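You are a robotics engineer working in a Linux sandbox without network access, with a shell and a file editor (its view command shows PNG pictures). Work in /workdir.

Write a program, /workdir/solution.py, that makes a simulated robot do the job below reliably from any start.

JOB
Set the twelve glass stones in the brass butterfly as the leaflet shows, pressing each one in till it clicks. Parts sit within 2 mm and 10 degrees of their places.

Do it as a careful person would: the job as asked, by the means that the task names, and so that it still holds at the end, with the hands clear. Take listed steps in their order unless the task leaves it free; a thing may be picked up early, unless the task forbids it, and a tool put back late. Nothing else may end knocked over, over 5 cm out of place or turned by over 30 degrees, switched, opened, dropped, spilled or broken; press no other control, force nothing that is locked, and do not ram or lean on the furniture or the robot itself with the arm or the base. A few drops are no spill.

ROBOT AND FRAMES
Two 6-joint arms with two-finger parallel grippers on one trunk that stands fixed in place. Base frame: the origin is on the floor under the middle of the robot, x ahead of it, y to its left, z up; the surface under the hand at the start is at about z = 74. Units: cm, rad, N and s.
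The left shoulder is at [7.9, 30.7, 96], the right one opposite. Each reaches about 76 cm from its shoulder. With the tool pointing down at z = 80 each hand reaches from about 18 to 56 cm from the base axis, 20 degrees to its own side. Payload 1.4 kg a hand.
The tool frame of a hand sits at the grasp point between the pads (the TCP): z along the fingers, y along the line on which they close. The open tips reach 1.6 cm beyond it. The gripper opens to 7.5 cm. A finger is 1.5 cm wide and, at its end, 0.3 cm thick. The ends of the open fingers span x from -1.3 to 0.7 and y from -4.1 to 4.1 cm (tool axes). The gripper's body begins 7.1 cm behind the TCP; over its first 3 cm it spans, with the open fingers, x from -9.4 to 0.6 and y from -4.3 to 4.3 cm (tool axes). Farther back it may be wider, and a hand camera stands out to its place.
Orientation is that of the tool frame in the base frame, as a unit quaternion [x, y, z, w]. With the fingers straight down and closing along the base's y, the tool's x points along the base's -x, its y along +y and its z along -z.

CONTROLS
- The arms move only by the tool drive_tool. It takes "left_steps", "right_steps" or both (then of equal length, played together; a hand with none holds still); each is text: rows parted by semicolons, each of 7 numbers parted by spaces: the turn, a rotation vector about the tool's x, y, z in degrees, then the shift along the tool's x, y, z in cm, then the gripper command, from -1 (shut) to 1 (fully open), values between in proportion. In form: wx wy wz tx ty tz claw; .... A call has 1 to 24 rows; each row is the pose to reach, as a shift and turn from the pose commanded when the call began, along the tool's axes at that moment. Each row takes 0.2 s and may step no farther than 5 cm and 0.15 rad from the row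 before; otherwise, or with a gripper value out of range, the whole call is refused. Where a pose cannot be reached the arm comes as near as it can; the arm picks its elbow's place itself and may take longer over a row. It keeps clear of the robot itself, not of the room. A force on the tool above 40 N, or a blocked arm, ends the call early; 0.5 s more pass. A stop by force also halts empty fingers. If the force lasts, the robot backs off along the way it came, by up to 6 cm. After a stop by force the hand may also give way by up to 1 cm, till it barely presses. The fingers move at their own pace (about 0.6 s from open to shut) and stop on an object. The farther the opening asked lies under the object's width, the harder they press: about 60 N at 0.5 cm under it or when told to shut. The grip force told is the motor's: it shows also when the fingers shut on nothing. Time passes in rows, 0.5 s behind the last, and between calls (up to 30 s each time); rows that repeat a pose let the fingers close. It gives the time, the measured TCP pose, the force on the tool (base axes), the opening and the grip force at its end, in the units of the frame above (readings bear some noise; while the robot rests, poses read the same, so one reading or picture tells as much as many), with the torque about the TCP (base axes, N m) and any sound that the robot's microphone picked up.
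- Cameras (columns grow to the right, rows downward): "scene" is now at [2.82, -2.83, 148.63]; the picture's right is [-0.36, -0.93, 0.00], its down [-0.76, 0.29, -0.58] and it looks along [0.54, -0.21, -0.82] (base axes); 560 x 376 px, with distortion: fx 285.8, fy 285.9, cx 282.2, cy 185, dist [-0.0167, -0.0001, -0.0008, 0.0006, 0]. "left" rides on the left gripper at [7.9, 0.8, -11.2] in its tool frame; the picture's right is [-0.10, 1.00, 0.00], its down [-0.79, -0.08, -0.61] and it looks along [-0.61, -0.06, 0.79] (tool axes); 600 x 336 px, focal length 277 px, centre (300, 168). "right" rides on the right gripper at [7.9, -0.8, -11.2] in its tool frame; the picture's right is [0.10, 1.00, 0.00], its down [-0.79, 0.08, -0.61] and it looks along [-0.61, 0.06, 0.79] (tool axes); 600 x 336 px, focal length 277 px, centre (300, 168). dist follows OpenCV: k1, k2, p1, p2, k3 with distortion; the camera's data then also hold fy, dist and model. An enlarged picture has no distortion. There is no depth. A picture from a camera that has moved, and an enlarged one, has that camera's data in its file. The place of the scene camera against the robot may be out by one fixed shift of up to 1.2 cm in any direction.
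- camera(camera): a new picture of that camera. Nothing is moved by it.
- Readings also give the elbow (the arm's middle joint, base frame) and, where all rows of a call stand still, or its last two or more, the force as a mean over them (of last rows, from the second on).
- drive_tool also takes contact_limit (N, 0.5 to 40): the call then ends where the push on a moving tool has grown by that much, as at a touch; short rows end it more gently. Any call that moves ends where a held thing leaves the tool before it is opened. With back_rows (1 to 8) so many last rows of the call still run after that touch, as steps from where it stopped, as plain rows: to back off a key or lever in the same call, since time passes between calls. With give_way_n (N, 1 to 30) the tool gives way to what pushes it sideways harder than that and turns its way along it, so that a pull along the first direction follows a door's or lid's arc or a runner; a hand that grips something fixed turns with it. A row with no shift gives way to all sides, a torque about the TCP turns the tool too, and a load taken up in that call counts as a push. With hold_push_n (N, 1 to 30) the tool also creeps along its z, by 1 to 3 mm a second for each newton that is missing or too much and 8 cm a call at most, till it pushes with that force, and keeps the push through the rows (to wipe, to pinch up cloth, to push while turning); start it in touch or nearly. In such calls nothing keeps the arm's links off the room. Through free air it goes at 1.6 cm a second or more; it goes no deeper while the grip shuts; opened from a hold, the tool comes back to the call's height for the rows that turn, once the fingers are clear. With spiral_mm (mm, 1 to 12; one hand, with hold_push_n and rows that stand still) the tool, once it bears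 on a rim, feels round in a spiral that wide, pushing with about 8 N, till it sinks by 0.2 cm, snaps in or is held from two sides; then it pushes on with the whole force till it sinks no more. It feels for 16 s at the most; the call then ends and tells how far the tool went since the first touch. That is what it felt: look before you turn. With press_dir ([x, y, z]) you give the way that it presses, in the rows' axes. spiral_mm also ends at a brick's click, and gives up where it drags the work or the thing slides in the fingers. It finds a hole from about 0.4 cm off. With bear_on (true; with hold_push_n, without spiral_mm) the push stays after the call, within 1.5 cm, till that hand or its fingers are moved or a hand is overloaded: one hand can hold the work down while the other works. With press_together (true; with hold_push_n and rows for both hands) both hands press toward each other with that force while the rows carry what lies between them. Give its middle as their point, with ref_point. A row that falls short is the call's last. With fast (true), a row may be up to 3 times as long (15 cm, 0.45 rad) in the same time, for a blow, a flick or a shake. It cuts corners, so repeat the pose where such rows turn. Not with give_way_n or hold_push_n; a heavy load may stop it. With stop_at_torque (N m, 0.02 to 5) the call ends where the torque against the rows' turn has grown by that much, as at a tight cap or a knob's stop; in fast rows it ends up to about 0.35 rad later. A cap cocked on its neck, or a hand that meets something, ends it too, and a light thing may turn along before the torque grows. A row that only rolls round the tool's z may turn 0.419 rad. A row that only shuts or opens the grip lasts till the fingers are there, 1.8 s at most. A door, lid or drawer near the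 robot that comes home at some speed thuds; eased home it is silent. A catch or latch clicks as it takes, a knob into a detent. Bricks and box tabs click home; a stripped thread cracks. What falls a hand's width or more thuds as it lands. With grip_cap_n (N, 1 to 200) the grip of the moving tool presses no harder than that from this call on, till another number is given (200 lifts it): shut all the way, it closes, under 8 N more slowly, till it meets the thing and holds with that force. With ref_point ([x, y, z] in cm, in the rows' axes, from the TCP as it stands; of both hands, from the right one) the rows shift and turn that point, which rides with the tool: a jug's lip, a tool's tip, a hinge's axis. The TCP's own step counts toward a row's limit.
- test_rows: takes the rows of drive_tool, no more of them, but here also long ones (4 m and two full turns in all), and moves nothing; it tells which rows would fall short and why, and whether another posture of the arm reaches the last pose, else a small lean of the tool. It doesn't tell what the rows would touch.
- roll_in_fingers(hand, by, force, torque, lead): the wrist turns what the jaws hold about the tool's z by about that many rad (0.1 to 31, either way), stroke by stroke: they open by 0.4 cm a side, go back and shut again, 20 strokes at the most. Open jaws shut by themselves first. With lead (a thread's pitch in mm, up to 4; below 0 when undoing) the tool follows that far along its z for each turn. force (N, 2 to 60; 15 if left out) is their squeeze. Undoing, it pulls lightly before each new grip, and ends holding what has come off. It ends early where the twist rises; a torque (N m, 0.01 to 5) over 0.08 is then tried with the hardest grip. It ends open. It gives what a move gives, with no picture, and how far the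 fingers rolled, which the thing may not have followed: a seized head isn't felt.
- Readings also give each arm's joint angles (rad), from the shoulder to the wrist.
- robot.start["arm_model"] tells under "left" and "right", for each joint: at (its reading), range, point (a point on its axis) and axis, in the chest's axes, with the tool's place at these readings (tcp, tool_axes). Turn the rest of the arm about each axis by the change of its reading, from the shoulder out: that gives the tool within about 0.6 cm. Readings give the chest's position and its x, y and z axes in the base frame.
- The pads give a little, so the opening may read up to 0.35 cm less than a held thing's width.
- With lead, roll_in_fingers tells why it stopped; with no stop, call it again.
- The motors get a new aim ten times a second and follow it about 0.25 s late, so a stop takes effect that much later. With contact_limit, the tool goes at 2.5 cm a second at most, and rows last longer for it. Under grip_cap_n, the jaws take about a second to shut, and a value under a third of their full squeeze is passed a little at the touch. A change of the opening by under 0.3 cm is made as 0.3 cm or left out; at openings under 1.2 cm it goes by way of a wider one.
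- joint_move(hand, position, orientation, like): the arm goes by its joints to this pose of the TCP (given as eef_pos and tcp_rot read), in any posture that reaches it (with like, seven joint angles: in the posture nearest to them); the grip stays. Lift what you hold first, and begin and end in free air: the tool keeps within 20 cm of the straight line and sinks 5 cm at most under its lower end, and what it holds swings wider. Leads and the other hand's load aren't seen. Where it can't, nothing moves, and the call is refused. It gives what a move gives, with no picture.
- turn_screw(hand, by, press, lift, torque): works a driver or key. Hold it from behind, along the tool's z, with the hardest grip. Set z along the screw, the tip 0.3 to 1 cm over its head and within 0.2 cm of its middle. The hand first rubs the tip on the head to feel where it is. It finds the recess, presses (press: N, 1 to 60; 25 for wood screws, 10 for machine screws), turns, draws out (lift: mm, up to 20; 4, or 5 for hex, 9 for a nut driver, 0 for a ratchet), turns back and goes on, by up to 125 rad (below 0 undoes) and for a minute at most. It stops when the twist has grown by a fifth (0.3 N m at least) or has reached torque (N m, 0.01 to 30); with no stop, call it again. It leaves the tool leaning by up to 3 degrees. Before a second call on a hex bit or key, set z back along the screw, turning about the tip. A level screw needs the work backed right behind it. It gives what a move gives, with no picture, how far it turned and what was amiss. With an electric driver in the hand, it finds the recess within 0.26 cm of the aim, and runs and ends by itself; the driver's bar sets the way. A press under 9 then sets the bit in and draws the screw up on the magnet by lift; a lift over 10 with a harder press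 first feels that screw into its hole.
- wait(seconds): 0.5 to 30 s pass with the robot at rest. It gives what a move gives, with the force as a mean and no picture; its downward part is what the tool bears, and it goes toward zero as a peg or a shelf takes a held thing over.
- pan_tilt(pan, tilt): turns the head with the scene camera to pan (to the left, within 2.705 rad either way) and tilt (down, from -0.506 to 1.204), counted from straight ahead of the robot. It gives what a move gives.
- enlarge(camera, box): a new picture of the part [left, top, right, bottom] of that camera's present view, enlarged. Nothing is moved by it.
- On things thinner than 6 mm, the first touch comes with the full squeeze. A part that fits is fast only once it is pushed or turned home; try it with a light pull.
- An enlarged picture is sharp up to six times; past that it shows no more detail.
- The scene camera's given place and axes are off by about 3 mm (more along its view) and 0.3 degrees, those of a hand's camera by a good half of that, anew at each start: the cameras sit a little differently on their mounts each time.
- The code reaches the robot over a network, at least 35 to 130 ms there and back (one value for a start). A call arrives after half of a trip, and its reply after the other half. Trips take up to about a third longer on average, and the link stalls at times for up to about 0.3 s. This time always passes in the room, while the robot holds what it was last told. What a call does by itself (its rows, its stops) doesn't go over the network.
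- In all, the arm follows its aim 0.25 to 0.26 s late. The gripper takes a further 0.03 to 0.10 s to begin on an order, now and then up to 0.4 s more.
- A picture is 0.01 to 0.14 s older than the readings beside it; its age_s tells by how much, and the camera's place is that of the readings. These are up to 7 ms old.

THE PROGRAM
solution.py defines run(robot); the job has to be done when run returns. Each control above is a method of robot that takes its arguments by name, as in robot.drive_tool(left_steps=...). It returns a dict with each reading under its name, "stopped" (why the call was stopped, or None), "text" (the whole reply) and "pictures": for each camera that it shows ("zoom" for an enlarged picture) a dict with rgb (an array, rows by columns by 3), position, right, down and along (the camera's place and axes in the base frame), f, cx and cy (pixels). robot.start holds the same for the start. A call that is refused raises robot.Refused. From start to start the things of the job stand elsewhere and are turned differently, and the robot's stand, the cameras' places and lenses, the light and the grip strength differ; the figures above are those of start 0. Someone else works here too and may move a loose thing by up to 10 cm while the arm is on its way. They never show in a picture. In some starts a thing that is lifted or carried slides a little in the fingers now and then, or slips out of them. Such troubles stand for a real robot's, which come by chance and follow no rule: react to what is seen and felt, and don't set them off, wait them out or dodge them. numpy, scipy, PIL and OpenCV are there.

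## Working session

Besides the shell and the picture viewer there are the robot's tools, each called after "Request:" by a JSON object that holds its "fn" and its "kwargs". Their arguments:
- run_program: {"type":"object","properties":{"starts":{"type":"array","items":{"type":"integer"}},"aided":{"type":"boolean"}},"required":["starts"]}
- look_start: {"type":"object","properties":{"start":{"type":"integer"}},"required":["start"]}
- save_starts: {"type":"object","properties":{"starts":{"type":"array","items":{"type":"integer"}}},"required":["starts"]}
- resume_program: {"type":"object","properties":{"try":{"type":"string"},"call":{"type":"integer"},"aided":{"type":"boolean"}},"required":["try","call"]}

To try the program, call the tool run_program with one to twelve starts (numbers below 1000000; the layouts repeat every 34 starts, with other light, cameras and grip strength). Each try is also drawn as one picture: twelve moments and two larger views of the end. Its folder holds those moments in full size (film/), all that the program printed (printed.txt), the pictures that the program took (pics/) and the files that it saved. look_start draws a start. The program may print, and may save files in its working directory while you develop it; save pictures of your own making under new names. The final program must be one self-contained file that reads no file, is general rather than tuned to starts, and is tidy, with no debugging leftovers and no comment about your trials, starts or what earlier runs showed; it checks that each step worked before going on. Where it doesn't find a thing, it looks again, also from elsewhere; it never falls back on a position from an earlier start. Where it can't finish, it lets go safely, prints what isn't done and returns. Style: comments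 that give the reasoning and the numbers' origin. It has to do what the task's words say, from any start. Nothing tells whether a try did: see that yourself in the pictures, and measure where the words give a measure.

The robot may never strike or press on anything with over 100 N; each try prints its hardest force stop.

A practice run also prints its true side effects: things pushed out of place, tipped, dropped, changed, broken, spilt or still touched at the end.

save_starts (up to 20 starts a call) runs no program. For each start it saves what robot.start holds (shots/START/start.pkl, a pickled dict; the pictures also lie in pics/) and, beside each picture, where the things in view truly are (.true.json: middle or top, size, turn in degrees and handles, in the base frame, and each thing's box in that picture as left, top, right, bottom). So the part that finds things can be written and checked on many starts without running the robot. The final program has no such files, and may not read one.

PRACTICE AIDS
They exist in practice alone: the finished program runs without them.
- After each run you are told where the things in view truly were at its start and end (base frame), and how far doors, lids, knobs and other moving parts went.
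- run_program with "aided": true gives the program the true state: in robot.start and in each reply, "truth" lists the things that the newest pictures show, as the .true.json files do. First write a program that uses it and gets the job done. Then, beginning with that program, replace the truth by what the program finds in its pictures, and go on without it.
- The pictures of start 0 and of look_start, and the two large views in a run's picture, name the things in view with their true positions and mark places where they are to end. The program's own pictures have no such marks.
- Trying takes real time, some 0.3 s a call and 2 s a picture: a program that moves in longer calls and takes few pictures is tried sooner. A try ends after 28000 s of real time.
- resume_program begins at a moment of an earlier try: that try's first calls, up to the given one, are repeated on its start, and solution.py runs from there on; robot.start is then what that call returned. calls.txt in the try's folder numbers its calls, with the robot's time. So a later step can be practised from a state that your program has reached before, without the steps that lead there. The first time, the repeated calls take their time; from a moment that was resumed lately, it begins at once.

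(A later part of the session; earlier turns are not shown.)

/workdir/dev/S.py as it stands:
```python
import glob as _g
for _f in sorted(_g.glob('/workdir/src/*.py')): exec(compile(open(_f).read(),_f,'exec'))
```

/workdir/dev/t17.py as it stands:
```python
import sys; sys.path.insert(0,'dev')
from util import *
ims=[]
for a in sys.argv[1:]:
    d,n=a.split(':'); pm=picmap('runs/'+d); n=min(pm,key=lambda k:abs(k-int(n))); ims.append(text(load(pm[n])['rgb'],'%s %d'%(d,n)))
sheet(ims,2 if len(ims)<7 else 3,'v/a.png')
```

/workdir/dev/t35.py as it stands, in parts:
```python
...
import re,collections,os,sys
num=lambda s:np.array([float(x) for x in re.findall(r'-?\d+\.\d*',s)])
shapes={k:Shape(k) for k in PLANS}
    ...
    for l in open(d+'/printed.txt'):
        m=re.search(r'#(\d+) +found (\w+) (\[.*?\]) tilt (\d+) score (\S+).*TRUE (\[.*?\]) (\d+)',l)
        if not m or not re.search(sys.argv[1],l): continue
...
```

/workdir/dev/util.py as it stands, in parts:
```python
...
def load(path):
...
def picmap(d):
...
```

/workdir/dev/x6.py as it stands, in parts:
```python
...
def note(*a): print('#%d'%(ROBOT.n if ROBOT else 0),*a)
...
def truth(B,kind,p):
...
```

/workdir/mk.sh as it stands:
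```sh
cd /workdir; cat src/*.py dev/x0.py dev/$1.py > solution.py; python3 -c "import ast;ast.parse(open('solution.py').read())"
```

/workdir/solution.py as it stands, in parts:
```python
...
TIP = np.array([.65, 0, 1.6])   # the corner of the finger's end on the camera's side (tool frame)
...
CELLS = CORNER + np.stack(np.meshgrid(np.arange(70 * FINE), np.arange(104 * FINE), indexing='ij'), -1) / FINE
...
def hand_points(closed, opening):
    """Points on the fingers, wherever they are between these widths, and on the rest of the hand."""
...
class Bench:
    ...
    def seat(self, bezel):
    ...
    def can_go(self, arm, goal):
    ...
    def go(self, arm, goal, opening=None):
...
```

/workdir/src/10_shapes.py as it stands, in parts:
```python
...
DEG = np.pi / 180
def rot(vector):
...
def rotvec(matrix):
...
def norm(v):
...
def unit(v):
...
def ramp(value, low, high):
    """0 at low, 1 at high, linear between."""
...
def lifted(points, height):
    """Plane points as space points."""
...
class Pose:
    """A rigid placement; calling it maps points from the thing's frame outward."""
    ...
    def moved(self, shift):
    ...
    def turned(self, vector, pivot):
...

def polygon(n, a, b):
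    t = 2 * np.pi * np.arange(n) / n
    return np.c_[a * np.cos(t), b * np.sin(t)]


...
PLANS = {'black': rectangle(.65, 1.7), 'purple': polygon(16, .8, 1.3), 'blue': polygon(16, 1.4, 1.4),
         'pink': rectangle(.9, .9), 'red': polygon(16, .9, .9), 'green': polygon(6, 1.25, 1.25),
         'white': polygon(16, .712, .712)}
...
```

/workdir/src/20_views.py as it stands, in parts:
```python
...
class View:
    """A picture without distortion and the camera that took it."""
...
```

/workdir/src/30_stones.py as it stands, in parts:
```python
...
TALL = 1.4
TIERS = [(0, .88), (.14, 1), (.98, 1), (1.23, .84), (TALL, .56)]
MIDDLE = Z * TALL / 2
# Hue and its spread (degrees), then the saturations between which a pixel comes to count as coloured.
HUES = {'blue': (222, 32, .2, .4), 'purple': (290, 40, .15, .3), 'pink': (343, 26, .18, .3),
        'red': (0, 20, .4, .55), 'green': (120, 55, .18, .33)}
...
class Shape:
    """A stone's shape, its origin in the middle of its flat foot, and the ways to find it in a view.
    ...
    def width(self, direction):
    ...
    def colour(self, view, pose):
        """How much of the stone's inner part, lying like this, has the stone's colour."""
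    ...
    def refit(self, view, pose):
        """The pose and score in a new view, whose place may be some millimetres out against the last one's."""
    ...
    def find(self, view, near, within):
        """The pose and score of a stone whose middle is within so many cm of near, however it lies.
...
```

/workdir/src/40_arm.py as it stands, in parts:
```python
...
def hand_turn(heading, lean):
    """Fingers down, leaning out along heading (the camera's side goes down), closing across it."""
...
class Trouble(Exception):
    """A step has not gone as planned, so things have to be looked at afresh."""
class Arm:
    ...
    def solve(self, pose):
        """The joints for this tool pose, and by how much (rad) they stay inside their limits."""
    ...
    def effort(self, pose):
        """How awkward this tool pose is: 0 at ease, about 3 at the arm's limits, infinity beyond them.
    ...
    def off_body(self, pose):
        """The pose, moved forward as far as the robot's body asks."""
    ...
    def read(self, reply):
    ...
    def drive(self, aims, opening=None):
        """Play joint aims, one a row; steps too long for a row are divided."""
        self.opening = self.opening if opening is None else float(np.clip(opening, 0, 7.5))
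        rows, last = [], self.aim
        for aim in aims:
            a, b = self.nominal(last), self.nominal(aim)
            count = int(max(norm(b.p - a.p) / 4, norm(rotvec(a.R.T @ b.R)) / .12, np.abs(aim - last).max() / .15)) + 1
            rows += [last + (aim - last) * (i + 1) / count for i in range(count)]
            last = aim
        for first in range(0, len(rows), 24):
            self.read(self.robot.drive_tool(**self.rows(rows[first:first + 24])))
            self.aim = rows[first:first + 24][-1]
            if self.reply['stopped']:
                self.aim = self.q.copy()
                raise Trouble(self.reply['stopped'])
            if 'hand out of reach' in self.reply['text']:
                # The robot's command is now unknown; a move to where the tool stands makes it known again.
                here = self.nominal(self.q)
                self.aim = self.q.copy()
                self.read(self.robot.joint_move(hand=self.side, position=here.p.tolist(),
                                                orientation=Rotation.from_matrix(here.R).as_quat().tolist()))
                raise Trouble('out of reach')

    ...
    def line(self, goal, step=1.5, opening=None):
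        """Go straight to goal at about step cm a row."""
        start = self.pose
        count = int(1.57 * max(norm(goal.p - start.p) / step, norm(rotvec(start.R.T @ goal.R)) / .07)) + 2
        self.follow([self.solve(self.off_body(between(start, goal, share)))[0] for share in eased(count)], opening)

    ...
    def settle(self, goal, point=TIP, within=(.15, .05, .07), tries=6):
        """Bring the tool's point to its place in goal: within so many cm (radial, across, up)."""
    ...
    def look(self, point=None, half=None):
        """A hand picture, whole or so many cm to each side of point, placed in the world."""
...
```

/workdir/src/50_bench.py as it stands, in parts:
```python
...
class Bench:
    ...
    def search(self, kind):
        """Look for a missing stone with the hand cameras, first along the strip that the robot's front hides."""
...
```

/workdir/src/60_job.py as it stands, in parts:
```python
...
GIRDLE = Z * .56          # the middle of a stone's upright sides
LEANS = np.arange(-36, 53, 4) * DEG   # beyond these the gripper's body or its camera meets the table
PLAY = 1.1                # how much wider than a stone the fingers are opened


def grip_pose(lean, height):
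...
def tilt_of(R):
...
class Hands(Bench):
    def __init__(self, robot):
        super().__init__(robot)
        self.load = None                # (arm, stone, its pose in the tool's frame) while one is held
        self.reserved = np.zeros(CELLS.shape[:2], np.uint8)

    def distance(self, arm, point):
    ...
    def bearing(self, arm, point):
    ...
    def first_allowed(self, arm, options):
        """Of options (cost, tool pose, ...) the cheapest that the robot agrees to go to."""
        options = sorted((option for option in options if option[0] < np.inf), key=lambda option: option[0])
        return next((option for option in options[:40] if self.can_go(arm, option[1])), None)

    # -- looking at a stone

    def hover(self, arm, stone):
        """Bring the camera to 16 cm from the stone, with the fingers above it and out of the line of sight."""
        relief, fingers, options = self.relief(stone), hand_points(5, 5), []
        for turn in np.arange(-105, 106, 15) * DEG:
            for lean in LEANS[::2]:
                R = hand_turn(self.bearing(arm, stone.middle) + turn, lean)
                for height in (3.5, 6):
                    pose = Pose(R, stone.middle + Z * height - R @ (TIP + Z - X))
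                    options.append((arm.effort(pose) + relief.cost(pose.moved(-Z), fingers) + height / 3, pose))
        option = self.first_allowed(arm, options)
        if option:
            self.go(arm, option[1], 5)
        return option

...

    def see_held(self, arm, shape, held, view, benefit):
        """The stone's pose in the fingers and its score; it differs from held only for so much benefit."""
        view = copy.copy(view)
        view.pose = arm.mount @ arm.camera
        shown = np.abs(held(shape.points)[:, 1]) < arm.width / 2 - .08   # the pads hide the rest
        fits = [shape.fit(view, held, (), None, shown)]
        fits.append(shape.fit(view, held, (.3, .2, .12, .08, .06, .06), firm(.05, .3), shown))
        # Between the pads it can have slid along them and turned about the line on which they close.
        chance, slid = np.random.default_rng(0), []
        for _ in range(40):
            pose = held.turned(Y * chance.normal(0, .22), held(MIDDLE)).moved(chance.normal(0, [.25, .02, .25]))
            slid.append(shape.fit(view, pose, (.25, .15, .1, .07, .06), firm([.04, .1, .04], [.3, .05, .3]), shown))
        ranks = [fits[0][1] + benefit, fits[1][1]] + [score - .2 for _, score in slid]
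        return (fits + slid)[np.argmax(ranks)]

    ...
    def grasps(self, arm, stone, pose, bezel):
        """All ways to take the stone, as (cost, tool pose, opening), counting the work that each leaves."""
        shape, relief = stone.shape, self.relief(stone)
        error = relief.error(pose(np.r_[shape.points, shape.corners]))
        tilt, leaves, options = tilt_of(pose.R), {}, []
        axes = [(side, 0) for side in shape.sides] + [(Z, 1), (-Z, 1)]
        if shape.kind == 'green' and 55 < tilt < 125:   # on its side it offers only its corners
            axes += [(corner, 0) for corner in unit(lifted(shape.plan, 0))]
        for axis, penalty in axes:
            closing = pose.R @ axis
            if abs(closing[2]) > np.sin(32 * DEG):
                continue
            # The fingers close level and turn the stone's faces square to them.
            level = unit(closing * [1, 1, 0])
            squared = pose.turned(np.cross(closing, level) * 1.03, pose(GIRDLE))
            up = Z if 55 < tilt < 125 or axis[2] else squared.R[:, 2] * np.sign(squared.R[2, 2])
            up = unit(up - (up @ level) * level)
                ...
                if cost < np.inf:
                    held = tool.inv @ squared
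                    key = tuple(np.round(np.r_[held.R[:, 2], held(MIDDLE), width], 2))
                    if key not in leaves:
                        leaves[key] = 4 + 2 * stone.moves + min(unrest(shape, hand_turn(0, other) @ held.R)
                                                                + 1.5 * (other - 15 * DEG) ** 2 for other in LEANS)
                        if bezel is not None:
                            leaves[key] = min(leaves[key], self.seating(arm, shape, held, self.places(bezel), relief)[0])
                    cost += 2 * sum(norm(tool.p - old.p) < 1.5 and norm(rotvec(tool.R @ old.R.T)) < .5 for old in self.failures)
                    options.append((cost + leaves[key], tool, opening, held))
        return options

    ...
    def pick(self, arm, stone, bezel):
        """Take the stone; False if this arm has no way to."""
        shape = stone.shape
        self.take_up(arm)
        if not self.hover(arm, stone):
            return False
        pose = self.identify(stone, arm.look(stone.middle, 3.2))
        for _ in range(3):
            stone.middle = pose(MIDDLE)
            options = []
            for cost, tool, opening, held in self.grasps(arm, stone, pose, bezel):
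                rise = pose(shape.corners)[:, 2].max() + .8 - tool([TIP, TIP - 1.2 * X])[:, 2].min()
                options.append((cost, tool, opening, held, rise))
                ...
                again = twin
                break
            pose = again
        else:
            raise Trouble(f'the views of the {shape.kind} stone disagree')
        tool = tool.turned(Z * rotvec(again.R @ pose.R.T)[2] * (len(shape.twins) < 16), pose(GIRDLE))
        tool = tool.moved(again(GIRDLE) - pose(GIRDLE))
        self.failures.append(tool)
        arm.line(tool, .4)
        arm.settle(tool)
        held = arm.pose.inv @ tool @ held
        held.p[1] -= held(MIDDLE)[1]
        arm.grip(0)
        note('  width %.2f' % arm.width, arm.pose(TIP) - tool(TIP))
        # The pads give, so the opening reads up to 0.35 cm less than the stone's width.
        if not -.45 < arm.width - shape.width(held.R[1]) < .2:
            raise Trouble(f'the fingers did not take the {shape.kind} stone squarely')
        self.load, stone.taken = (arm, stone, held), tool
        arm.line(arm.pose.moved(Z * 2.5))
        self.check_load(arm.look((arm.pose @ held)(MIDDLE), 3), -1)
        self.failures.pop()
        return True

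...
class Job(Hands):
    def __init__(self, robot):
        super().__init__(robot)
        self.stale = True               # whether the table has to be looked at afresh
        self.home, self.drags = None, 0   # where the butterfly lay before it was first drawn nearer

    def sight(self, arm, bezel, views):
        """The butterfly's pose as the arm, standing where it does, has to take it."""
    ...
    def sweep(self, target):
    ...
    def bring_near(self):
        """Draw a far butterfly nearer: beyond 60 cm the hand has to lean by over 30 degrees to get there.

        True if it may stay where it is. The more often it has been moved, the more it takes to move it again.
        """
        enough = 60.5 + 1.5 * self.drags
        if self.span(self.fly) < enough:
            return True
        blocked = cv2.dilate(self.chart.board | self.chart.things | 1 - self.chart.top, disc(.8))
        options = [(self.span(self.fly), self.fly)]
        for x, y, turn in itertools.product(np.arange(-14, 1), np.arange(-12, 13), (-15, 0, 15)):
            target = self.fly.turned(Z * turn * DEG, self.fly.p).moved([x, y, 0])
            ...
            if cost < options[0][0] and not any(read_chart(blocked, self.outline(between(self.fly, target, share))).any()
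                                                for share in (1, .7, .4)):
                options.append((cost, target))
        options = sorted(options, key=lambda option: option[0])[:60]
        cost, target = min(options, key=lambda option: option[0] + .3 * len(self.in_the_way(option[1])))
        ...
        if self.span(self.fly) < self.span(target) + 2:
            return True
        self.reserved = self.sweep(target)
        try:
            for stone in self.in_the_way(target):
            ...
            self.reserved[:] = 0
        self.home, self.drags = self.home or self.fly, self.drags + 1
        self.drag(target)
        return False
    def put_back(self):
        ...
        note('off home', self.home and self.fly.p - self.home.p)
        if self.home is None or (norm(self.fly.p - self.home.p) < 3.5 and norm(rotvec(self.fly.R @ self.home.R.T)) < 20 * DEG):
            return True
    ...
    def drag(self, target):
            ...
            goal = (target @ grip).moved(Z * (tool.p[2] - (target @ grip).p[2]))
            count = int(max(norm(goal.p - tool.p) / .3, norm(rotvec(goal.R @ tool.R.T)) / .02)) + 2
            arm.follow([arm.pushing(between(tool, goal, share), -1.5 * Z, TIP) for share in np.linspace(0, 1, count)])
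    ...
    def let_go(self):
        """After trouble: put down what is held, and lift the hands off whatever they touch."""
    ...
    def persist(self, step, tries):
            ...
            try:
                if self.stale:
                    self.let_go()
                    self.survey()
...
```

```bash
cd /workdir && sed -n '2000,2200p' runs/015_start27/printed.txt | grep -av '  stone \|butterfly 0\|^\.$' | cut -c1-150 | head -70; python3 dev/t17.py 015_start27:2987 015_start27:2991 015_start27:51 015_start27:56 015_start27:61 015_start27:66
```

```text
#2992   grasp cost 9.0 lean 40 q [ 0.03  0.83  1.61  0.71  0.71 -1.61] width 3.4
#2997   again [-0.12  0.13  0.06] tilt 86 score 0.06
#2997  found black [ 48.03 -20.13  74.02] tilt 179 score 0.83 colour 0.97 TRUE [ 48.3 -20.2  74.7] 180
#2998   grasp cost 18.8 lean -36 q [ 0.52  1.11  1.27  0.97 -0.58 -1.23] width 3.4
#3002   again [-0.1   0.06  0.2 ] tilt 179 score 0.61
#3002  found black [ 47.95 -20.06  74.18] tilt 172 score 0.74 colour 0.29 TRUE [ 48.3 -20.2  74.7] 180
Looking afresh: the black stone is not where it was seen.
#3024  found black [ 48.01 -19.95  74.36] tilt 0 score 0.78 colour 0.99 TRUE [ 48.3 -20.2  74.7] 180
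#3025   grasp cost 1.3 lean 44 q [ 0.22  0.57  2.27 -0.46  0.03 -0.02] width 1.3
#3028   again [ 0.1  -0.03 -0.09] tilt 1 score 0.39
#3028  found black [ 47.09 -20.03  73.76] tilt 88 score 0.56 colour 1.00 TRUE [ 48.3 -20.2  74.7] 180
#3029   grasp cost 8.9 lean -28 q [ 0.5   0.97  1.49  0.78 -0.46 -1.38] width 3.4
#3034   again [ 0.07 -0.25 -0.37] tilt 88 score 0.23
#3034  found black [ 47.89 -20.15  74.09] tilt 173 score 0.64 colour 0.12 TRUE [ 48.3 -20.2  74.7] 180
Looking afresh: the black stone is not where it was seen.
#3056  found black [ 47.93 -19.94  74.44] tilt 1 score 0.76 colour 0.97 TRUE [ 48.3 -20.2  74.7] 180
#3057   grasp cost 1.3 lean 44 q [ 0.22  0.56  2.27 -0.46  0.02 -0.02] width 1.3
#3060   again [ 0.18 -0.   -0.15] tilt 1 score 0.43
#3060  found black [ 45.98 -20.33  74.28] tilt 87 score 0.52 colour 1.00 TRUE [ 48.3 -20.2  74.7] 180
#3061   grasp cost 8.9 lean -32 q [ 0.53  0.94  1.58  0.73 -0.53 -1.39] width 3.4
#3066   again [ 0.14 -0.16  0.18] tilt 88 score 0.02
#3066  found black [ 47.94 -20.09  74.14] tilt 177 score 0.65 colour 0.63 TRUE [ 48.3 -20.2  74.7] 180
#3067   grasp cost 18.9 lean -36 q [ 0.52  1.1   1.28  0.97 -0.58 -1.23] width 3.4
#3071   again [ 0.01 -0.22  0.06] tilt 178 score 0.61
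#3071  found black [ 47.97 -20.29  74.58] tilt 3 score 0.78 colour 0.22 TRUE [ 48.3 -20.2  74.7] 180
Looking afresh: the black stone is not where it was seen.
#3093  found black [ 48.03 -19.89  74.31] tilt 0 score 0.76 colour 0.97 TRUE [ 48.3 -20.2  74.7] 180
#3094   grasp cost 1.3 lean 44 q [ 0.22  0.57  2.27 -0.46  0.02 -0.02] width 1.3
#3097   again [ 0.   -0.12 -0.02] tilt 1 score 0.51
#3097  found black [ 47.02 -20.06  73.85] tilt 88 score 0.62 colour 1.00 TRUE [ 48.3 -20.2  74.7] 180
#3098   grasp cost 8.8 lean -28 q [ 0.5   0.96  1.51  0.77 -0.46 -1.39] width 3.4
#3103   again [-0.01 -0.17 -0.24] tilt 88 score 0.17
#3103  found black [ 47.95 -20.04  74.34] tilt 10 score 0.56 colour 0.14 TRUE [ 48.3 -20.2  74.7] 180
Looking afresh: the black stone is not where it was seen.
#3125  found black [ 48.06 -19.9   74.02] tilt 180 score 0.74 colour 0.98 TRUE [ 48.3 -20.2  74.7] 180
#3126   grasp cost 18.6 lean -36 q [ 0.53  1.11  1.26  0.98 -0.58 -1.23] width 3.4
#3130   again [-0.1  -0.38  0.21] tilt 180 score 0.62
#3130  found black [ 47.96 -20.28  74.53] tilt 1 score 0.75 colour 0.17 TRUE [ 48.3 -20.2  74.7] 180
Looking afresh: the black stone is not where it was seen.
#3152  found black [ 47.95 -19.87  74.42] tilt 0 score 0.77 colour 0.97 TRUE [ 48.3 -20.2  74.7] 180
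#3153   grasp cost 1.3 lean 44 q [ 0.22  0.57  2.27 -0.46  0.02 -0.02] width 1.3
#3156   again [ 0.19 -0.09 -0.14] tilt 1 score 0.54
#3156  found black [ 47.09 -20.22  73.8 ] tilt 92 score 0.56 colour 1.00 TRUE [ 48.3 -20.2  74.7] 180
#3157   grasp cost 14.4 lean 20 q [ 0.18  0.84  1.53  0.83  0.36 -1.73] width 3.4
#3162   again [-0.05 -0.    0.08] tilt 93 score 0.03
#3162  found black [ 48.06 -20.16  74.02] tilt 176 score 0.75 colour 1.00 TRUE [ 48.3 -20.2  74.7] 180
#3163   grasp cost 18.8 lean -36 q [ 0.52  1.15  1.18  1.05 -0.57 -1.17] width 3.4
#3167   again [-0.12  0.03  0.25] tilt 177 score 0.63
#3167  found black [ 47.93 -20.13  74.59] tilt 4 score 0.76 colour 0.32 TRUE [ 48.3 -20.2  74.7] 180
Looking afresh: the views of the black stone disagree.
#3189  found black [ 48.01 -19.96  74.32] tilt 0 score 0.77 colour 0.96 TRUE [ 48.3 -20.2  74.7] 180
#3190   grasp cost 1.3 lean 44 q [ 0.22  0.57  2.27 -0.46  0.02 -0.02] width 1.3
#3193   again [ 0.2  -0.05 -0.06] tilt 1 score 0.55
#3193  found black [ 46.81 -20.22  73.92] tilt 89 score 0.57 colour 1.00 TRUE [ 48.3 -20.2  74.7] 180
#3194   grasp cost 8.8 lean -28 q [ 0.5   0.97  1.48  0.81 -0.46 -1.34] width 3.4
#3199   again [ 0.01 -0.15 -0.54] tilt 89 score 0.10
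#3199  found black [ 47.98 -20.18  74.55] tilt 5 score 0.55 colour 0.13 TRUE [ 48.3 -20.2  74.7] 180
Looking afresh: the black stone is not where it was seen.
#3221  found black [ 47.97 -19.87  74.39] tilt 1 score 0.82 colour 0.98 TRUE [ 48.3 -20.2  74.7] 180
#3222   grasp cost 1.3 lean 44 q [ 0.22  0.57  2.27 -0.46  0.03 -0.02] width 1.3
#3226   again [ 0.04  0.06 -0.06] tilt 1 score 0.59
#3226  found black [ 46.48 -20.03  74.09] tilt 89 score 0.54 colour 1.00 TRUE [ 48.3 -20.2  74.7] 180
#3227   grasp cost 8.9 lean -28 q [ 0.51  0.94  1.54  0.76 -0.46 -1.39] width 3.4
#3232   again [-0.01 -0.24 -0.04] tilt 88 score 0.06
#3232  found black [ 47.96 -20.2   74.1 ] tilt 171 score 0.63 colour 0.31 TRUE [ 48.3 -20.2  74.7] 180
#3233   grasp cost 18.4 lean -36 q [ 0.52  1.1   1.29  0.96 -0.58 -1.24] width 3.4
#3237   again [-0.1   0.1   0.14] tilt 173 score 0.59
#3237  found black [ 47.91 -20.08  74.57] tilt 5 score 0.72 colour 0.37 TRUE [ 48.3 -20.2  74.7] 180
Looking afresh: the views of the black stone disagree.
#3259  found black [ 47.97 -19.87  74.39] tilt 0 score 0.78 colour 0.97 TRUE [ 48.3 -20.2  74.7] 180
```

View /workdir/v/a.png

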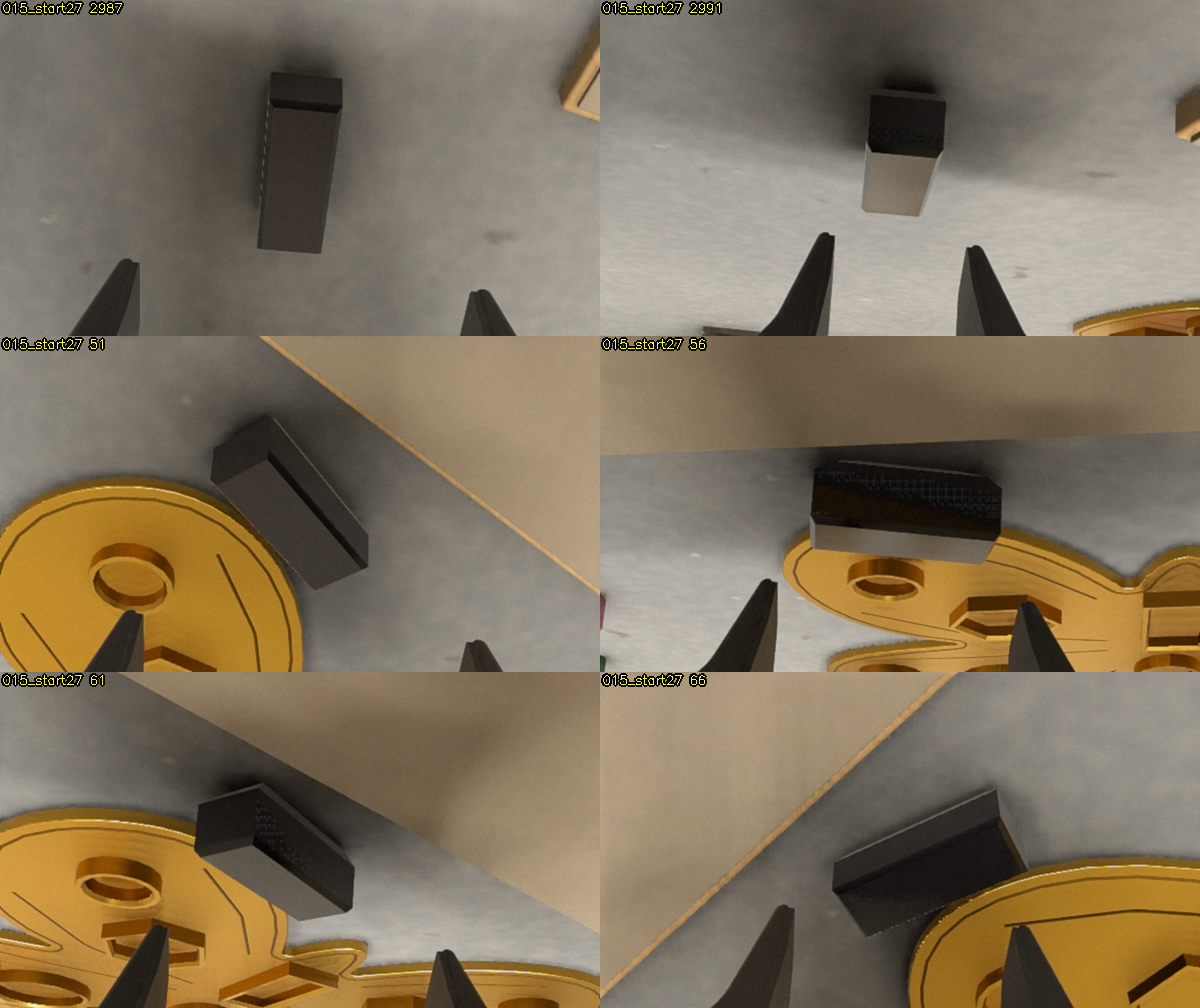

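```bash
cd /workdir && cat > dev/t36.py <<'E'
from fake import *
import re,collections,os,sys,time
from multiprocessing import Pool
num=lambda s:np.array([float(x) for x in re.findall(r'-?\d+\.\d*',s)])
shapes={k:Shape(k) for k in PLANS}
jobs=[]
for d in sys.argv[2:]:
    pm=picmap(d); cnt=collections.Counter()
    for l in open(d+'/printed.txt'):
        m=re.search(r'#(\d+) +found (\w+) (\[.*?\]) tilt (\d+) score (\S+).*TRUE (\[.*?\]) (\d+)',l)
        if not m or not re.search(sys.argv[1],l): continue
        cnt[m[2],m[6]]+=1
        if cnt[m[2],m[6]]>(9 if m[2]=='black' else 1): continue
        jobs.append((d,pm[int(m[1])],[m[i] for i in range(8)]))
def f(j):
    d,p,m=j; cv2.setNumThreads(1); t=time.time()
    v=View(load(p)); sh=shapes[m[2]]
    T,sc=sh.find(v,num(m[6]),1.8); t1=time.time()
    a=sh.refit(v,T); b=sh.refit(v,T@Pose(rot(np.pi*X),TALL*Z))
    return '%s %s %s true %s: %.0f %.2f refit %.2f  flip %.0f %.2f  margin %.2f col %.2f  t %.1f %.1f'%(d[5:],m[1],m[2],m[7],tilt_of(T.R),sc,a[1],tilt_of(b[0].R),b[1],a[1]-b[1],sh.colour(v,T),t1-t,time.time()-t1)
with Pool(2) as P:
    for r in P.imap(f,jobs): print(r,flush=True)
E
OMP_NUM_THREADS=1 OPENBLAS_NUM_THREADS=1 timeout 550 python3 dev/t36.py . runs/015_start27 runs/015_start9 runs/015_start3 runs/015_start0
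```

```text
015_start27 30 green true 0: 1 0.88 refit 0.88  flip 179 0.63  margin 0.25 col 0.99  t 2.6 0.1
015_start27 51 black true 180: 178 0.76 refit 0.73  flip 3 0.53  margin 0.19 col 1.00  t 6.9 0.2
015_start27 56 black true 180: 32 0.54 refit 0.52  flip 150 0.39  margin 0.12 col 0.67  t 7.1 0.2
015_start27 61 black true 180: 38 0.54 refit 0.53  flip 140 0.45  margin 0.08 col 0.91  t 6.9 0.2
015_start27 66 black true 180: 7 0.77 refit 0.75  flip 175 0.68  margin 0.07 col 1.00  t 6.9 0.2
015_start27 86 black true 180: 178 0.79 refit 0.74  flip 2 0.53  margin 0.21 col 1.00  t 6.9 0.2
015_start27 90 black true 180: 32 0.46 refit 0.46  flip 148 0.33  margin 0.13 col 0.70  t 6.7 0.1
015_start27 95 black true 180: 176 0.85 refit 0.85  flip 4 0.51  margin 0.34 col 1.00  t 6.6 0.2
015_start27 100 black true 180: 79 0.46 refit 0.45  flip 97 0.46  margin -0.01 col 0.76  t 6.5 0.2
015_start27 120 black true 180: 176 0.77 refit 0.76  flip 6 0.42  margin 0.34 col 1.00  t 6.6 0.2
015_start27 2556 white true 90: 91 1.16 refit 1.16  flip 88 0.69  margin 0.47 col 0.88  t 1.6 0.2
015_start27 2606 pink true 0: 1 1.10 refit 1.07  flip 179 0.74  margin 0.32 col 1.00  t 3.4 0.1
015_start27 2649 red true 180: 176 1.26 refit 1.25  flip 2 0.98  margin 0.27 col 1.00  t 1.6 0.2
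015_start27 2673 red true 90: 91 0.92 refit 0.90  flip 87 0.48  margin 0.42 col 0.97  t 1.7 0.2
015_start27 2695 red true 0: 3 1.40 refit 1.37  flip 178 0.86  margin 0.51 col 0.98  t 1.6 0.2
015_start27 2731 red true 180: 178 1.20 refit 1.17  flip 1 0.88  margin 0.29 col 0.99  t 1.7 0.2
015_start27 2757 red true 90: 91 1.32 refit 1.32  flip 92 0.87  margin 0.44 col 1.00  t 1.7 0.2
015_start27 2781 red true 0: 1 1.41 refit 1.40  flip 179 0.96  margin 0.44 col 0.99  t 1.8 0.2
015_start27 2807 red true 0: 1 1.41 refit 1.36  flip 179 0.92  margin 0.44 col 0.98  t 1.7 0.2
015_start27 2841 green true 0: 2 1.03 refit 1.03  flip 176 0.59  margin 0.44 col 0.96  t 2.7 0.2
015_start27 2877 green true 0: 1 1.19 refit 1.18  flip 180 0.86  margin 0.32 col 1.00  t 2.5 0.1
015_start27 2909 white true 0: 3 1.28 refit 1.26  flip 175 0.89  margin 0.37 col 0.96  t 1.7 0.2
015_start27 2946 white true 0: 2 1.23 refit 1.23  flip 180 1.01  margin 0.21 col 1.00  t 1.6 0.1
015_start27 2987 black true 180: 1 0.77 refit 0.77  flip 180 0.73  margin 0.04 col 0.97  t 6.9 0.2
015_start27 2991 black true 180: 89 0.54 refit 0.55  flip 90 0.52  margin 0.04 col 1.00  t 6.5 0.1
015_start27 2997 black true 180: 180 0.83 refit 0.83  flip 4 0.35  margin 0.48 col 0.96  t 6.9 0.2
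015_start27 3002 black true 180: 88 0.39 refit 0.26  flip 91 0.33  margin -0.07 col 0.73  t 6.8 0.1
015_start27 3024 black true 180: 1 0.78 refit 0.78  flip 179 0.76  margin 0.02 col 0.98  t 6.9 0.2
015_start27 3028 black true 180: 89 0.51 refit 0.43  flip 89 0.44  margin -0.01 col 1.00  t 6.8 0.1
015_start27 3034 black true 180: 133 0.36 refit 0.37  flip 46 0.36  margin 0.01 col 0.84  t 7.0 0.2
015_start27 3056 black true 180: 1 0.77 refit 0.76  flip 179 0.73  margin 0.03 col 0.96  t 6.9 0.2
015_start27 3060 black true 180: 88 0.54 refit 0.56  flip 91 0.49  margin 0.06 col 1.00  t 6.7 0.1
015_start27 3462 purple true 0: 2 0.93 refit 0.93  flip 178 0.50  margin 0.43 col 0.84  t 6.7 0.2
015_start27 3495 blue true 0: 3 1.15 refit 1.15  flip 178 0.69  margin 0.46 col 0.85  t 2.0 0.2
015_start27 3528 blue true 0: 1 1.23 refit 1.17  flip 179 0.68  margin 0.49 col 0.98  t 2.0 0.2
015_start27 3562 pink true 0: 2 1.13 refit 1.12  flip 177 0.78  margin 0.33 col 0.95  t 3.4 0.1
015_start9 29 black true 7: 6 0.99 refit 0.98  flip 174 0.48  margin 0.50 col 0.88  t 6.9 0.2
015_start9 59 blue true 0: 5 0.67 refit 0.67  flip 175 0.34  margin 0.33 col 0.60  t 2.0 0.2
015_start9 83 purple true 0: 6 1.16 refit 1.16  flip 174 0.67  margin 0.48 col 0.92  t 6.6 0.2
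015_start9 112 blue true 0: 5 1.19 refit 1.18  flip 176 0.72  margin 0.46 col 0.84  t 1.9 0.2
015_start9 139 blue true 0: 5 1.16 refit 1.16  flip 176 0.76  margin 0.39 col 0.89  t 1.9 0.2
015_start9 168 pink true 0: 5 0.77 refit 0.75  flip 176 0.49  margin 0.26 col 0.66  t 3.8 0.1
015_start9 195 pink true 0: 5 1.15 refit 1.14  flip 175 0.72  margin 0.42 col 0.91  t 3.7 0.2
015_start9 220 pink true 0: 5 0.96 refit 0.94  flip 176 0.59  margin 0.35 col 0.96  t 3.5 0.2
015_start9 250 red true 0: 5 1.46 refit 1.45  flip 175 1.05  margin 0.40 col 0.99  t 1.8 0.2
015_start9 279 red true 180: 176 1.30 refit 1.29  flip 6 0.92  margin 0.38 col 0.99  t 1.8 0.2
015_start9 326 red true 90: 91 0.97 refit 0.96  flip 87 0.51  margin 0.44 col 0.95  t 1.7 0.1
015_start9 352 red true 0: 5 1.35 refit 1.35  flip 175 0.88  margin 0.47 col 0.97  t 1.6 0.2
015_start9 382 green true 0: 5 1.14 refit 1.14  flip 174 0.78  margin 0.36 col 0.95  t 2.5 0.1
015_start9 409 green true 0: 5 1.11 refit 1.09  flip 176 0.80  margin 0.29 col 1.00  t 2.5 0.1
015_start9 437 white true 0: 6 1.22 refit 1.22  flip 175 0.89  margin 0.33 col 1.00  t 1.6 0.2
015_start9 472 white true 0: 5 1.17 refit 1.11  flip 176 0.73  margin 0.38 col 0.94  t 1.6 0.2
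015_start9 515 white true 80: 78 1.04 refit 1.01  flip 106 0.61  margin 0.40 col 0.89  t 1.6 0.1
015_start9 538 white true 0: 6 1.11 refit 1.11  flip 176 0.91  margin 0.20 col 1.00  t 1.6 0.2
015_start9 571 white true 0: 6 1.19 refit 1.14  flip 176 0.85  margin 0.29 col 1.00  t 1.7 0.2
015_start3 31 black true 90: 90 0.58 refit 0.57  flip 90 0.30  margin 0.27 col 0.80  t 6.9 0.1
015_start3 35 black true 90: 90 0.71 refit 0.69  flip 90 0.17  margin 0.52 col 0.90  t 7.0 0.2
015_start3 55 black true 0: 3 1.07 refit 1.06  flip 177 0.62  margin 0.44 col 0.93  t 6.7 0.2
015_start3 90 purple true 0: 9 1.02 refit 0.93  flip 168 0.58  margin 0.35 col 1.00  t 6.4 0.2
015_start3 122 pink true 17: 18 0.80 refit 0.80  flip 164 0.52  margin 0.28 col 0.87  t 3.7 0.2
015_start3 142 blue true 0: 2 1.20 refit 1.19  flip 178 0.64  margin 0.56 col 0.83  t 2.0 0.3
015_start3 171 blue true 0: 3 1.21 refit 1.21  flip 177 0.84  margin 0.37 col 0.96  t 2.3 0.2
015_start3 198 pink true 0: 2 0.85 refit 0.83  flip 178 0.63  margin 0.20 col 0.75  t 3.6 0.2
015_start3 227 red true 15: 17 1.32 refit 1.31  flip 163 0.79  margin 0.52 col 0.95  t 1.7 0.2
015_start3 251 pink true 0: 5 0.72 refit 0.71  flip 174 0.38  margin 0.32 col 0.85  t 3.5 0.1
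015_start3 276 red true 0: 3 1.57 refit 1.56  flip 177 0.87  margin 0.69 col 0.99  t 1.7 0.2
015_start3 306 red true 0: 3 1.47 refit 1.43  flip 177 0.94  margin 0.49 col 1.00  t 1.7 0.2
015_start3 332 green true 0: 2 1.05 refit 1.00  flip 178 0.73  margin 0.27 col 0.99  t 2.5 0.2
015_start3 423 green true 31: 29 1.12 refit 1.10  flip 151 0.76  margin 0.34 col 0.97  t 2.6 0.2
015_start3 1391 white true 0: 3 1.22 refit 1.17  flip 177 0.89  margin 0.28 col 1.00  t 1.5 0.1
015_start3 1420 white true 0: 2 1.22 refit 1.16  flip 178 1.02  margin 0.13 col 0.99  t 1.6 0.2
015_start0 30 purple true 13: 10 0.74 refit 0.70  flip 168 0.43  margin 0.27 col 0.84  t 6.1 0.1
015_start0 58 green true 0: 2 0.87 refit 0.87  flip 175 0.40  margin 0.46 col 0.96  t 2.5 0.1
015_start0 82 white true 0: 3 0.99 refit 0.98  flip 178 0.81  margin 0.17 col 0.91  t 1.6 0.2
015_start0 131 black true 0: 2 0.61 refit 0.60  flip 177 0.34  margin 0.26 col 0.71  t 6.8 0.2
015_start0 135 black true 0: 1 0.64 refit 0.63  flip 179 0.35  margin 0.29 col 0.90  t 6.5 0.1
015_start0 160 purple true 0: 2 0.86 refit 0.85  flip 178 0.57  margin 0.28 col 0.91  t 6.4 0.2
015_start0 190 red true 0: 3 0.63 refit 0.61  flip 177 0.27  margin 0.34 col 0.71  t 1.5 0.1
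015_start0 229 blue true 0: 2 0.75 refit 0.75  flip 177 0.50  margin 0.24 col 0.58  t 1.8 0.2
015_start0 258 blue true 0: 2 0.99 refit 0.98  flip 178 0.52  margin 0.46 col 0.93  t 2.0 0.2
015_start0 285 blue true 0: 2 0.97 refit 0.96  flip 178 0.70  margin 0.26 col 0.97  t 2.0 0.2
015_start0 314 pink true 0: 2 0.75 refit 0.74  flip 178 0.39  margin 0.35 col 0.89  t 3.4 0.1
015_start0 343 pink true 0: 2 0.82 refit 0.79  flip 178 0.42  margin 0.37 col 0.95  t 3.4 0.2
015_start0 372 red true 0: 2 1.02 refit 1.02  flip 178 0.64  margin 0.38 col 0.99  t 1.7 0.2
015_start0 399 red true 0: 2 0.99 refit 0.99  flip 177 0.57  margin 0.41 col 0.95  t 1.6 0.2
015_start0 431 green true 0: 2 1.00 refit 0.99  flip 178 0.70  margin 0.29 col 0.95  t 2.6 0.1
015_start0 459 green true 0: 3 1.04 refit 1.03  flip 177 0.58  margin 0.45 col 0.99  t 2.6 0.2
015_start0 488 white true 90: 90 1.12 refit 1.12  flip 92 0.56  margin 0.56 col 1.00  t 1.6 0.2
015_start0 1353 white true 0: 2 1.11 refit 1.11  flip 179 0.88  margin 0.23 col 0.96  t 1.6 0.2
015_start0 1380 white true 0: 2 1.08 refit 1.07  flip 178 0.82  margin 0.24 col 0.99  t 1.6 0.2
015_start0 1414 white true 0: 2 1.16 refit 1.16  flip 179 0.84  margin 0.31 col 0.98  t 1.6 0.1
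```

```bash
cd /workdir && python3 - <<'E'
p='src/60_job.py'; s=open(p).read()
def rep(a,b):
    global s
    assert s.count(a)==1,(s.count(a),a)
    s=s.replace(a,b)
rep('''PLAY = 1.1                # how much wider than a stone the fingers are opened
''','''PLAY = 1.1                # how much wider than a stone the fingers are opened
SURE = .17                # misreadings of a stone get a certainty of up to 0.13, true ones mostly 0.2 to 0.5
''')
rep('''        self.reserved = np.zeros(CELLS.shape[:2], np.uint8)
''','''        self.reserved = np.zeros(CELLS.shape[:2], np.uint8)   # ground on which nothing may be put down
        self.chosen, self.failures = None, []   # the tool pose being tried, and those that led to trouble
''')
rep('''        options = sorted((option for option in options if option[0] < np.inf), key=lambda option: option[0])
        return next((option for option in options[:40] if self.can_go(arm, option[1])), None)
''','''        def cost(option):
            return option[0] + 2 * sum(norm(option[1].p - old.p) < 2.5 and angle(option[1], old) < .5
                                       for old in self.failures)

        for option in sorted((option for option in options if option[0] < np.inf), key=cost)[:40]:
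            if self.can_go(arm, option[1]):
                self.chosen = option[1]
                return option
        return None
''')
a=s.index('    def hover('); b=s.index('    def see_held(')
s=s[:a]+'''    def hover(self, arm, stone, views):
        """Bring the camera to 16 cm from the stone, on another side than in views; False if there is no way."""
        relief, fingers, options = self.relief(stone), hand_points(5, 5), []
        for turn, lean, height in itertools.product(np.arange(-105, 106, 15) * DEG, LEANS[::2], (3.5, 6)):
            R = hand_turn(self.bearing(arm, stone.middle) + turn, lean)
            pose = Pose(R, stone.middle + Z * height - R @ (TIP + Z - X))
            sameness = sum(ramp(norm(pose(arm.camera.p) - view.pose.p), 12, 0) for view in views)
            options.append((arm.effort(pose) + relief.cost(pose.moved(-Z), fingers) + height / 3 + 5 * sameness, pose))
        option = self.first_allowed(arm, options)
        if option:
            self.go(arm, option[1], 5)
        return option is not None

    def identify(self, stone, view):
        """How sure a reading of the stone is, and its pose: it must beat both chance and itself turned over."""
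        pose, score = stone.shape.find(view, stone.middle, 1.5)
        rival = max(.4, stone.shape.refit(view, pose @ OVER)[1])
        note(' found', stone.shape.kind, pose(MIDDLE), 'tilt %.0f score %.2f rival %.2f' % (tilt_of(pose.R), score, rival), truth(self, stone.shape.kind, pose(MIDDLE)))
        return -1 if any(norm(pose.p - self.seat(bezel)) < 1 for bezel in self.done) else score - rival, pose

    def study(self, arm, stone):
        """The stone's pose, from up to four sides if the first leave doubt; None if this arm gets no view."""
        views, best = [], (-1, None)
        while best[0] < SURE and len(views) < 4 and self.hover(arm, stone, views):
            views.append(arm.look(stone.middle, 3.2))
            best = max(best, self.identify(stone, views[-1]), key=lambda reading: reading[0])
            if best[0] < (-.2, -.05, 0, .03)[len(views) - 1]:
                raise Trouble(f'the {stone.shape.kind} stone is not where it was seen')
        return best[1]

'''+s[b:]
rep('''        if shape.kind == 'green' and 55 < tilt < 125:   # on its side it offers only its corners
            axes += [(corner, 0) for corner in unit(lifted(shape.plan, 0))]
''','''        if len(shape.plan) < 16:   # an angular stone may offer only its corners, which hold less well
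            axes += [(corner, 3) for corner in unit(lifted(shape.plan, 0))]
''')
rep('''                    cost += 2 * sum(norm(tool.p - old.p) < 1.5 and norm(rotvec(tool.R @ old.R.T)) < .5 for old in self.failures)
''','')
a=s.index('        if not self.hover(arm, stone):'); b=s.index('        arm.line(tool, .4)')
s=s[:a]+'''        pose = self.study(arm, stone)
        if pose is None:
            return False
        for _ in range(3):
            stone.middle = pose(MIDDLE)
            option = self.first_allowed(arm, self.grasps(arm, stone, pose, bezel))
            if not option:
                return False
            cost, tool, opening, held = option
            note('  grasp cost %.1f lean %.0f q' % (cost, -np.arcsin(tool.R[2, 0]) / DEG), arm.solve(tool)[0], 'width %.1f' % shape.width(held.R[1]))
            # A second look from just above the grasp leaves little to the arm's errors.
            rise = pose(shape.corners)[:, 2].max() + .8 - tool([TIP, TIP - 1.2 * X])[:, 2].min()
            above = arm.off_body(tool.moved(Z * rise))
            self.go(arm, above, opening)
            arm.settle(above, within=(.3, .15, .3), tries=2)
            view = arm.look(stone.middle, 3.2)
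            again, score = shape.refit(view, pose)
            note('  again', again(MIDDLE) - pose(MIDDLE), 'tilt %.0f score %.2f colour %.2f' % (tilt_of(again.R), score, shape.colour(view, again)))
            if score > .6 and angle(again, pose) < 12 * DEG:
                break
            # Either the stone has been moved, or this view is a poor one: seen flat, a facet mirrors the table.
            certainty, fresh = self.identify(stone, view)
            if certainty < SURE:
                if shape.colour(view, again) < .25:
                    raise Trouble(f'the {shape.kind} stone is no longer where it was seen')
                again = again if score > .4 and angle(again, pose) < 12 * DEG else pose
                break
            again = min((fresh @ twin for twin in shape.twins), key=lambda twin: angle(twin, pose))
            if angle(again, pose) < 12 * DEG:
                break
            pose = fresh
        else:
            raise Trouble(f'the views of the {shape.kind} stone disagree')
        tool = tool.turned(Z * rotvec(again.R @ pose.R.T)[2] * (len(shape.twins) < 16), pose(GIRDLE))
        tool = arm.off_body(tool.moved(again(GIRDLE) - pose(GIRDLE)))
'''+s[b:]
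rep('''        self.failures.pop()
''','')
rep('''        self.reserved = self.sweep(target)
        try:''','''        self.reserved, self.drags = self.sweep(target), self.drags + 1
        try:''')
rep('''        self.home, self.drags = self.home or self.fly, self.drags + 1
''','''        self.home = self.home or self.fly
''')
rep('''The more often it has been moved, the more it takes to move it again.''','''The more often this has been tried, the more it takes to try again.''')
rep('''                if self.stale:
                    self.let_go()''','''                self.chosen = None
                if self.stale:
                    self.let_go()''')
rep('''                self.stale = True
        return False
''','''                self.stale = True
                self.failures += [self.chosen] if self.chosen else []
        return False
''')
s=s.replace("norm(rotvec(self.fly.R @ self.home.R.T))","angle(self.fly, self.home)").replace("norm(rotvec(goal.R @ tool.R.T))","angle(goal, tool)")
open(p,'w').write(s)
p='src/10_shapes.py'; s=open(p).read()
rep('''def polygon(n, a, b):''','''def angle(a, b):
    """By how much two poses are turned against each other."""
    return np.arccos(np.clip((np.sum(a.R * b.R) - 1) / 2, -1, 1))


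def polygon(n, a, b):''')
open(p,'w').write(s)
p='src/30_stones.py'; s=open(p).read()
rep('''MIDDLE = Z * TALL / 2
''','''MIDDLE = Z * TALL / 2
OVER = Pose(rot(np.pi * X), TALL * Z)   # a stone turned onto its crown
''')
open(p,'w').write(s)
p='src/40_arm.py'; s=open(p).read()
rep("norm(rotvec(a.R.T @ b.R)) / .12","angle(a, b) / .12")
rep("norm(rotvec(start.R.T @ goal.R)) / .07","angle(start, goal) / .07")
open(p,'w').write(s)
E
sh mk.sh x5; python3 -m pyflakes solution.py 2>/dev/null | head
```

```text
(no output)
```

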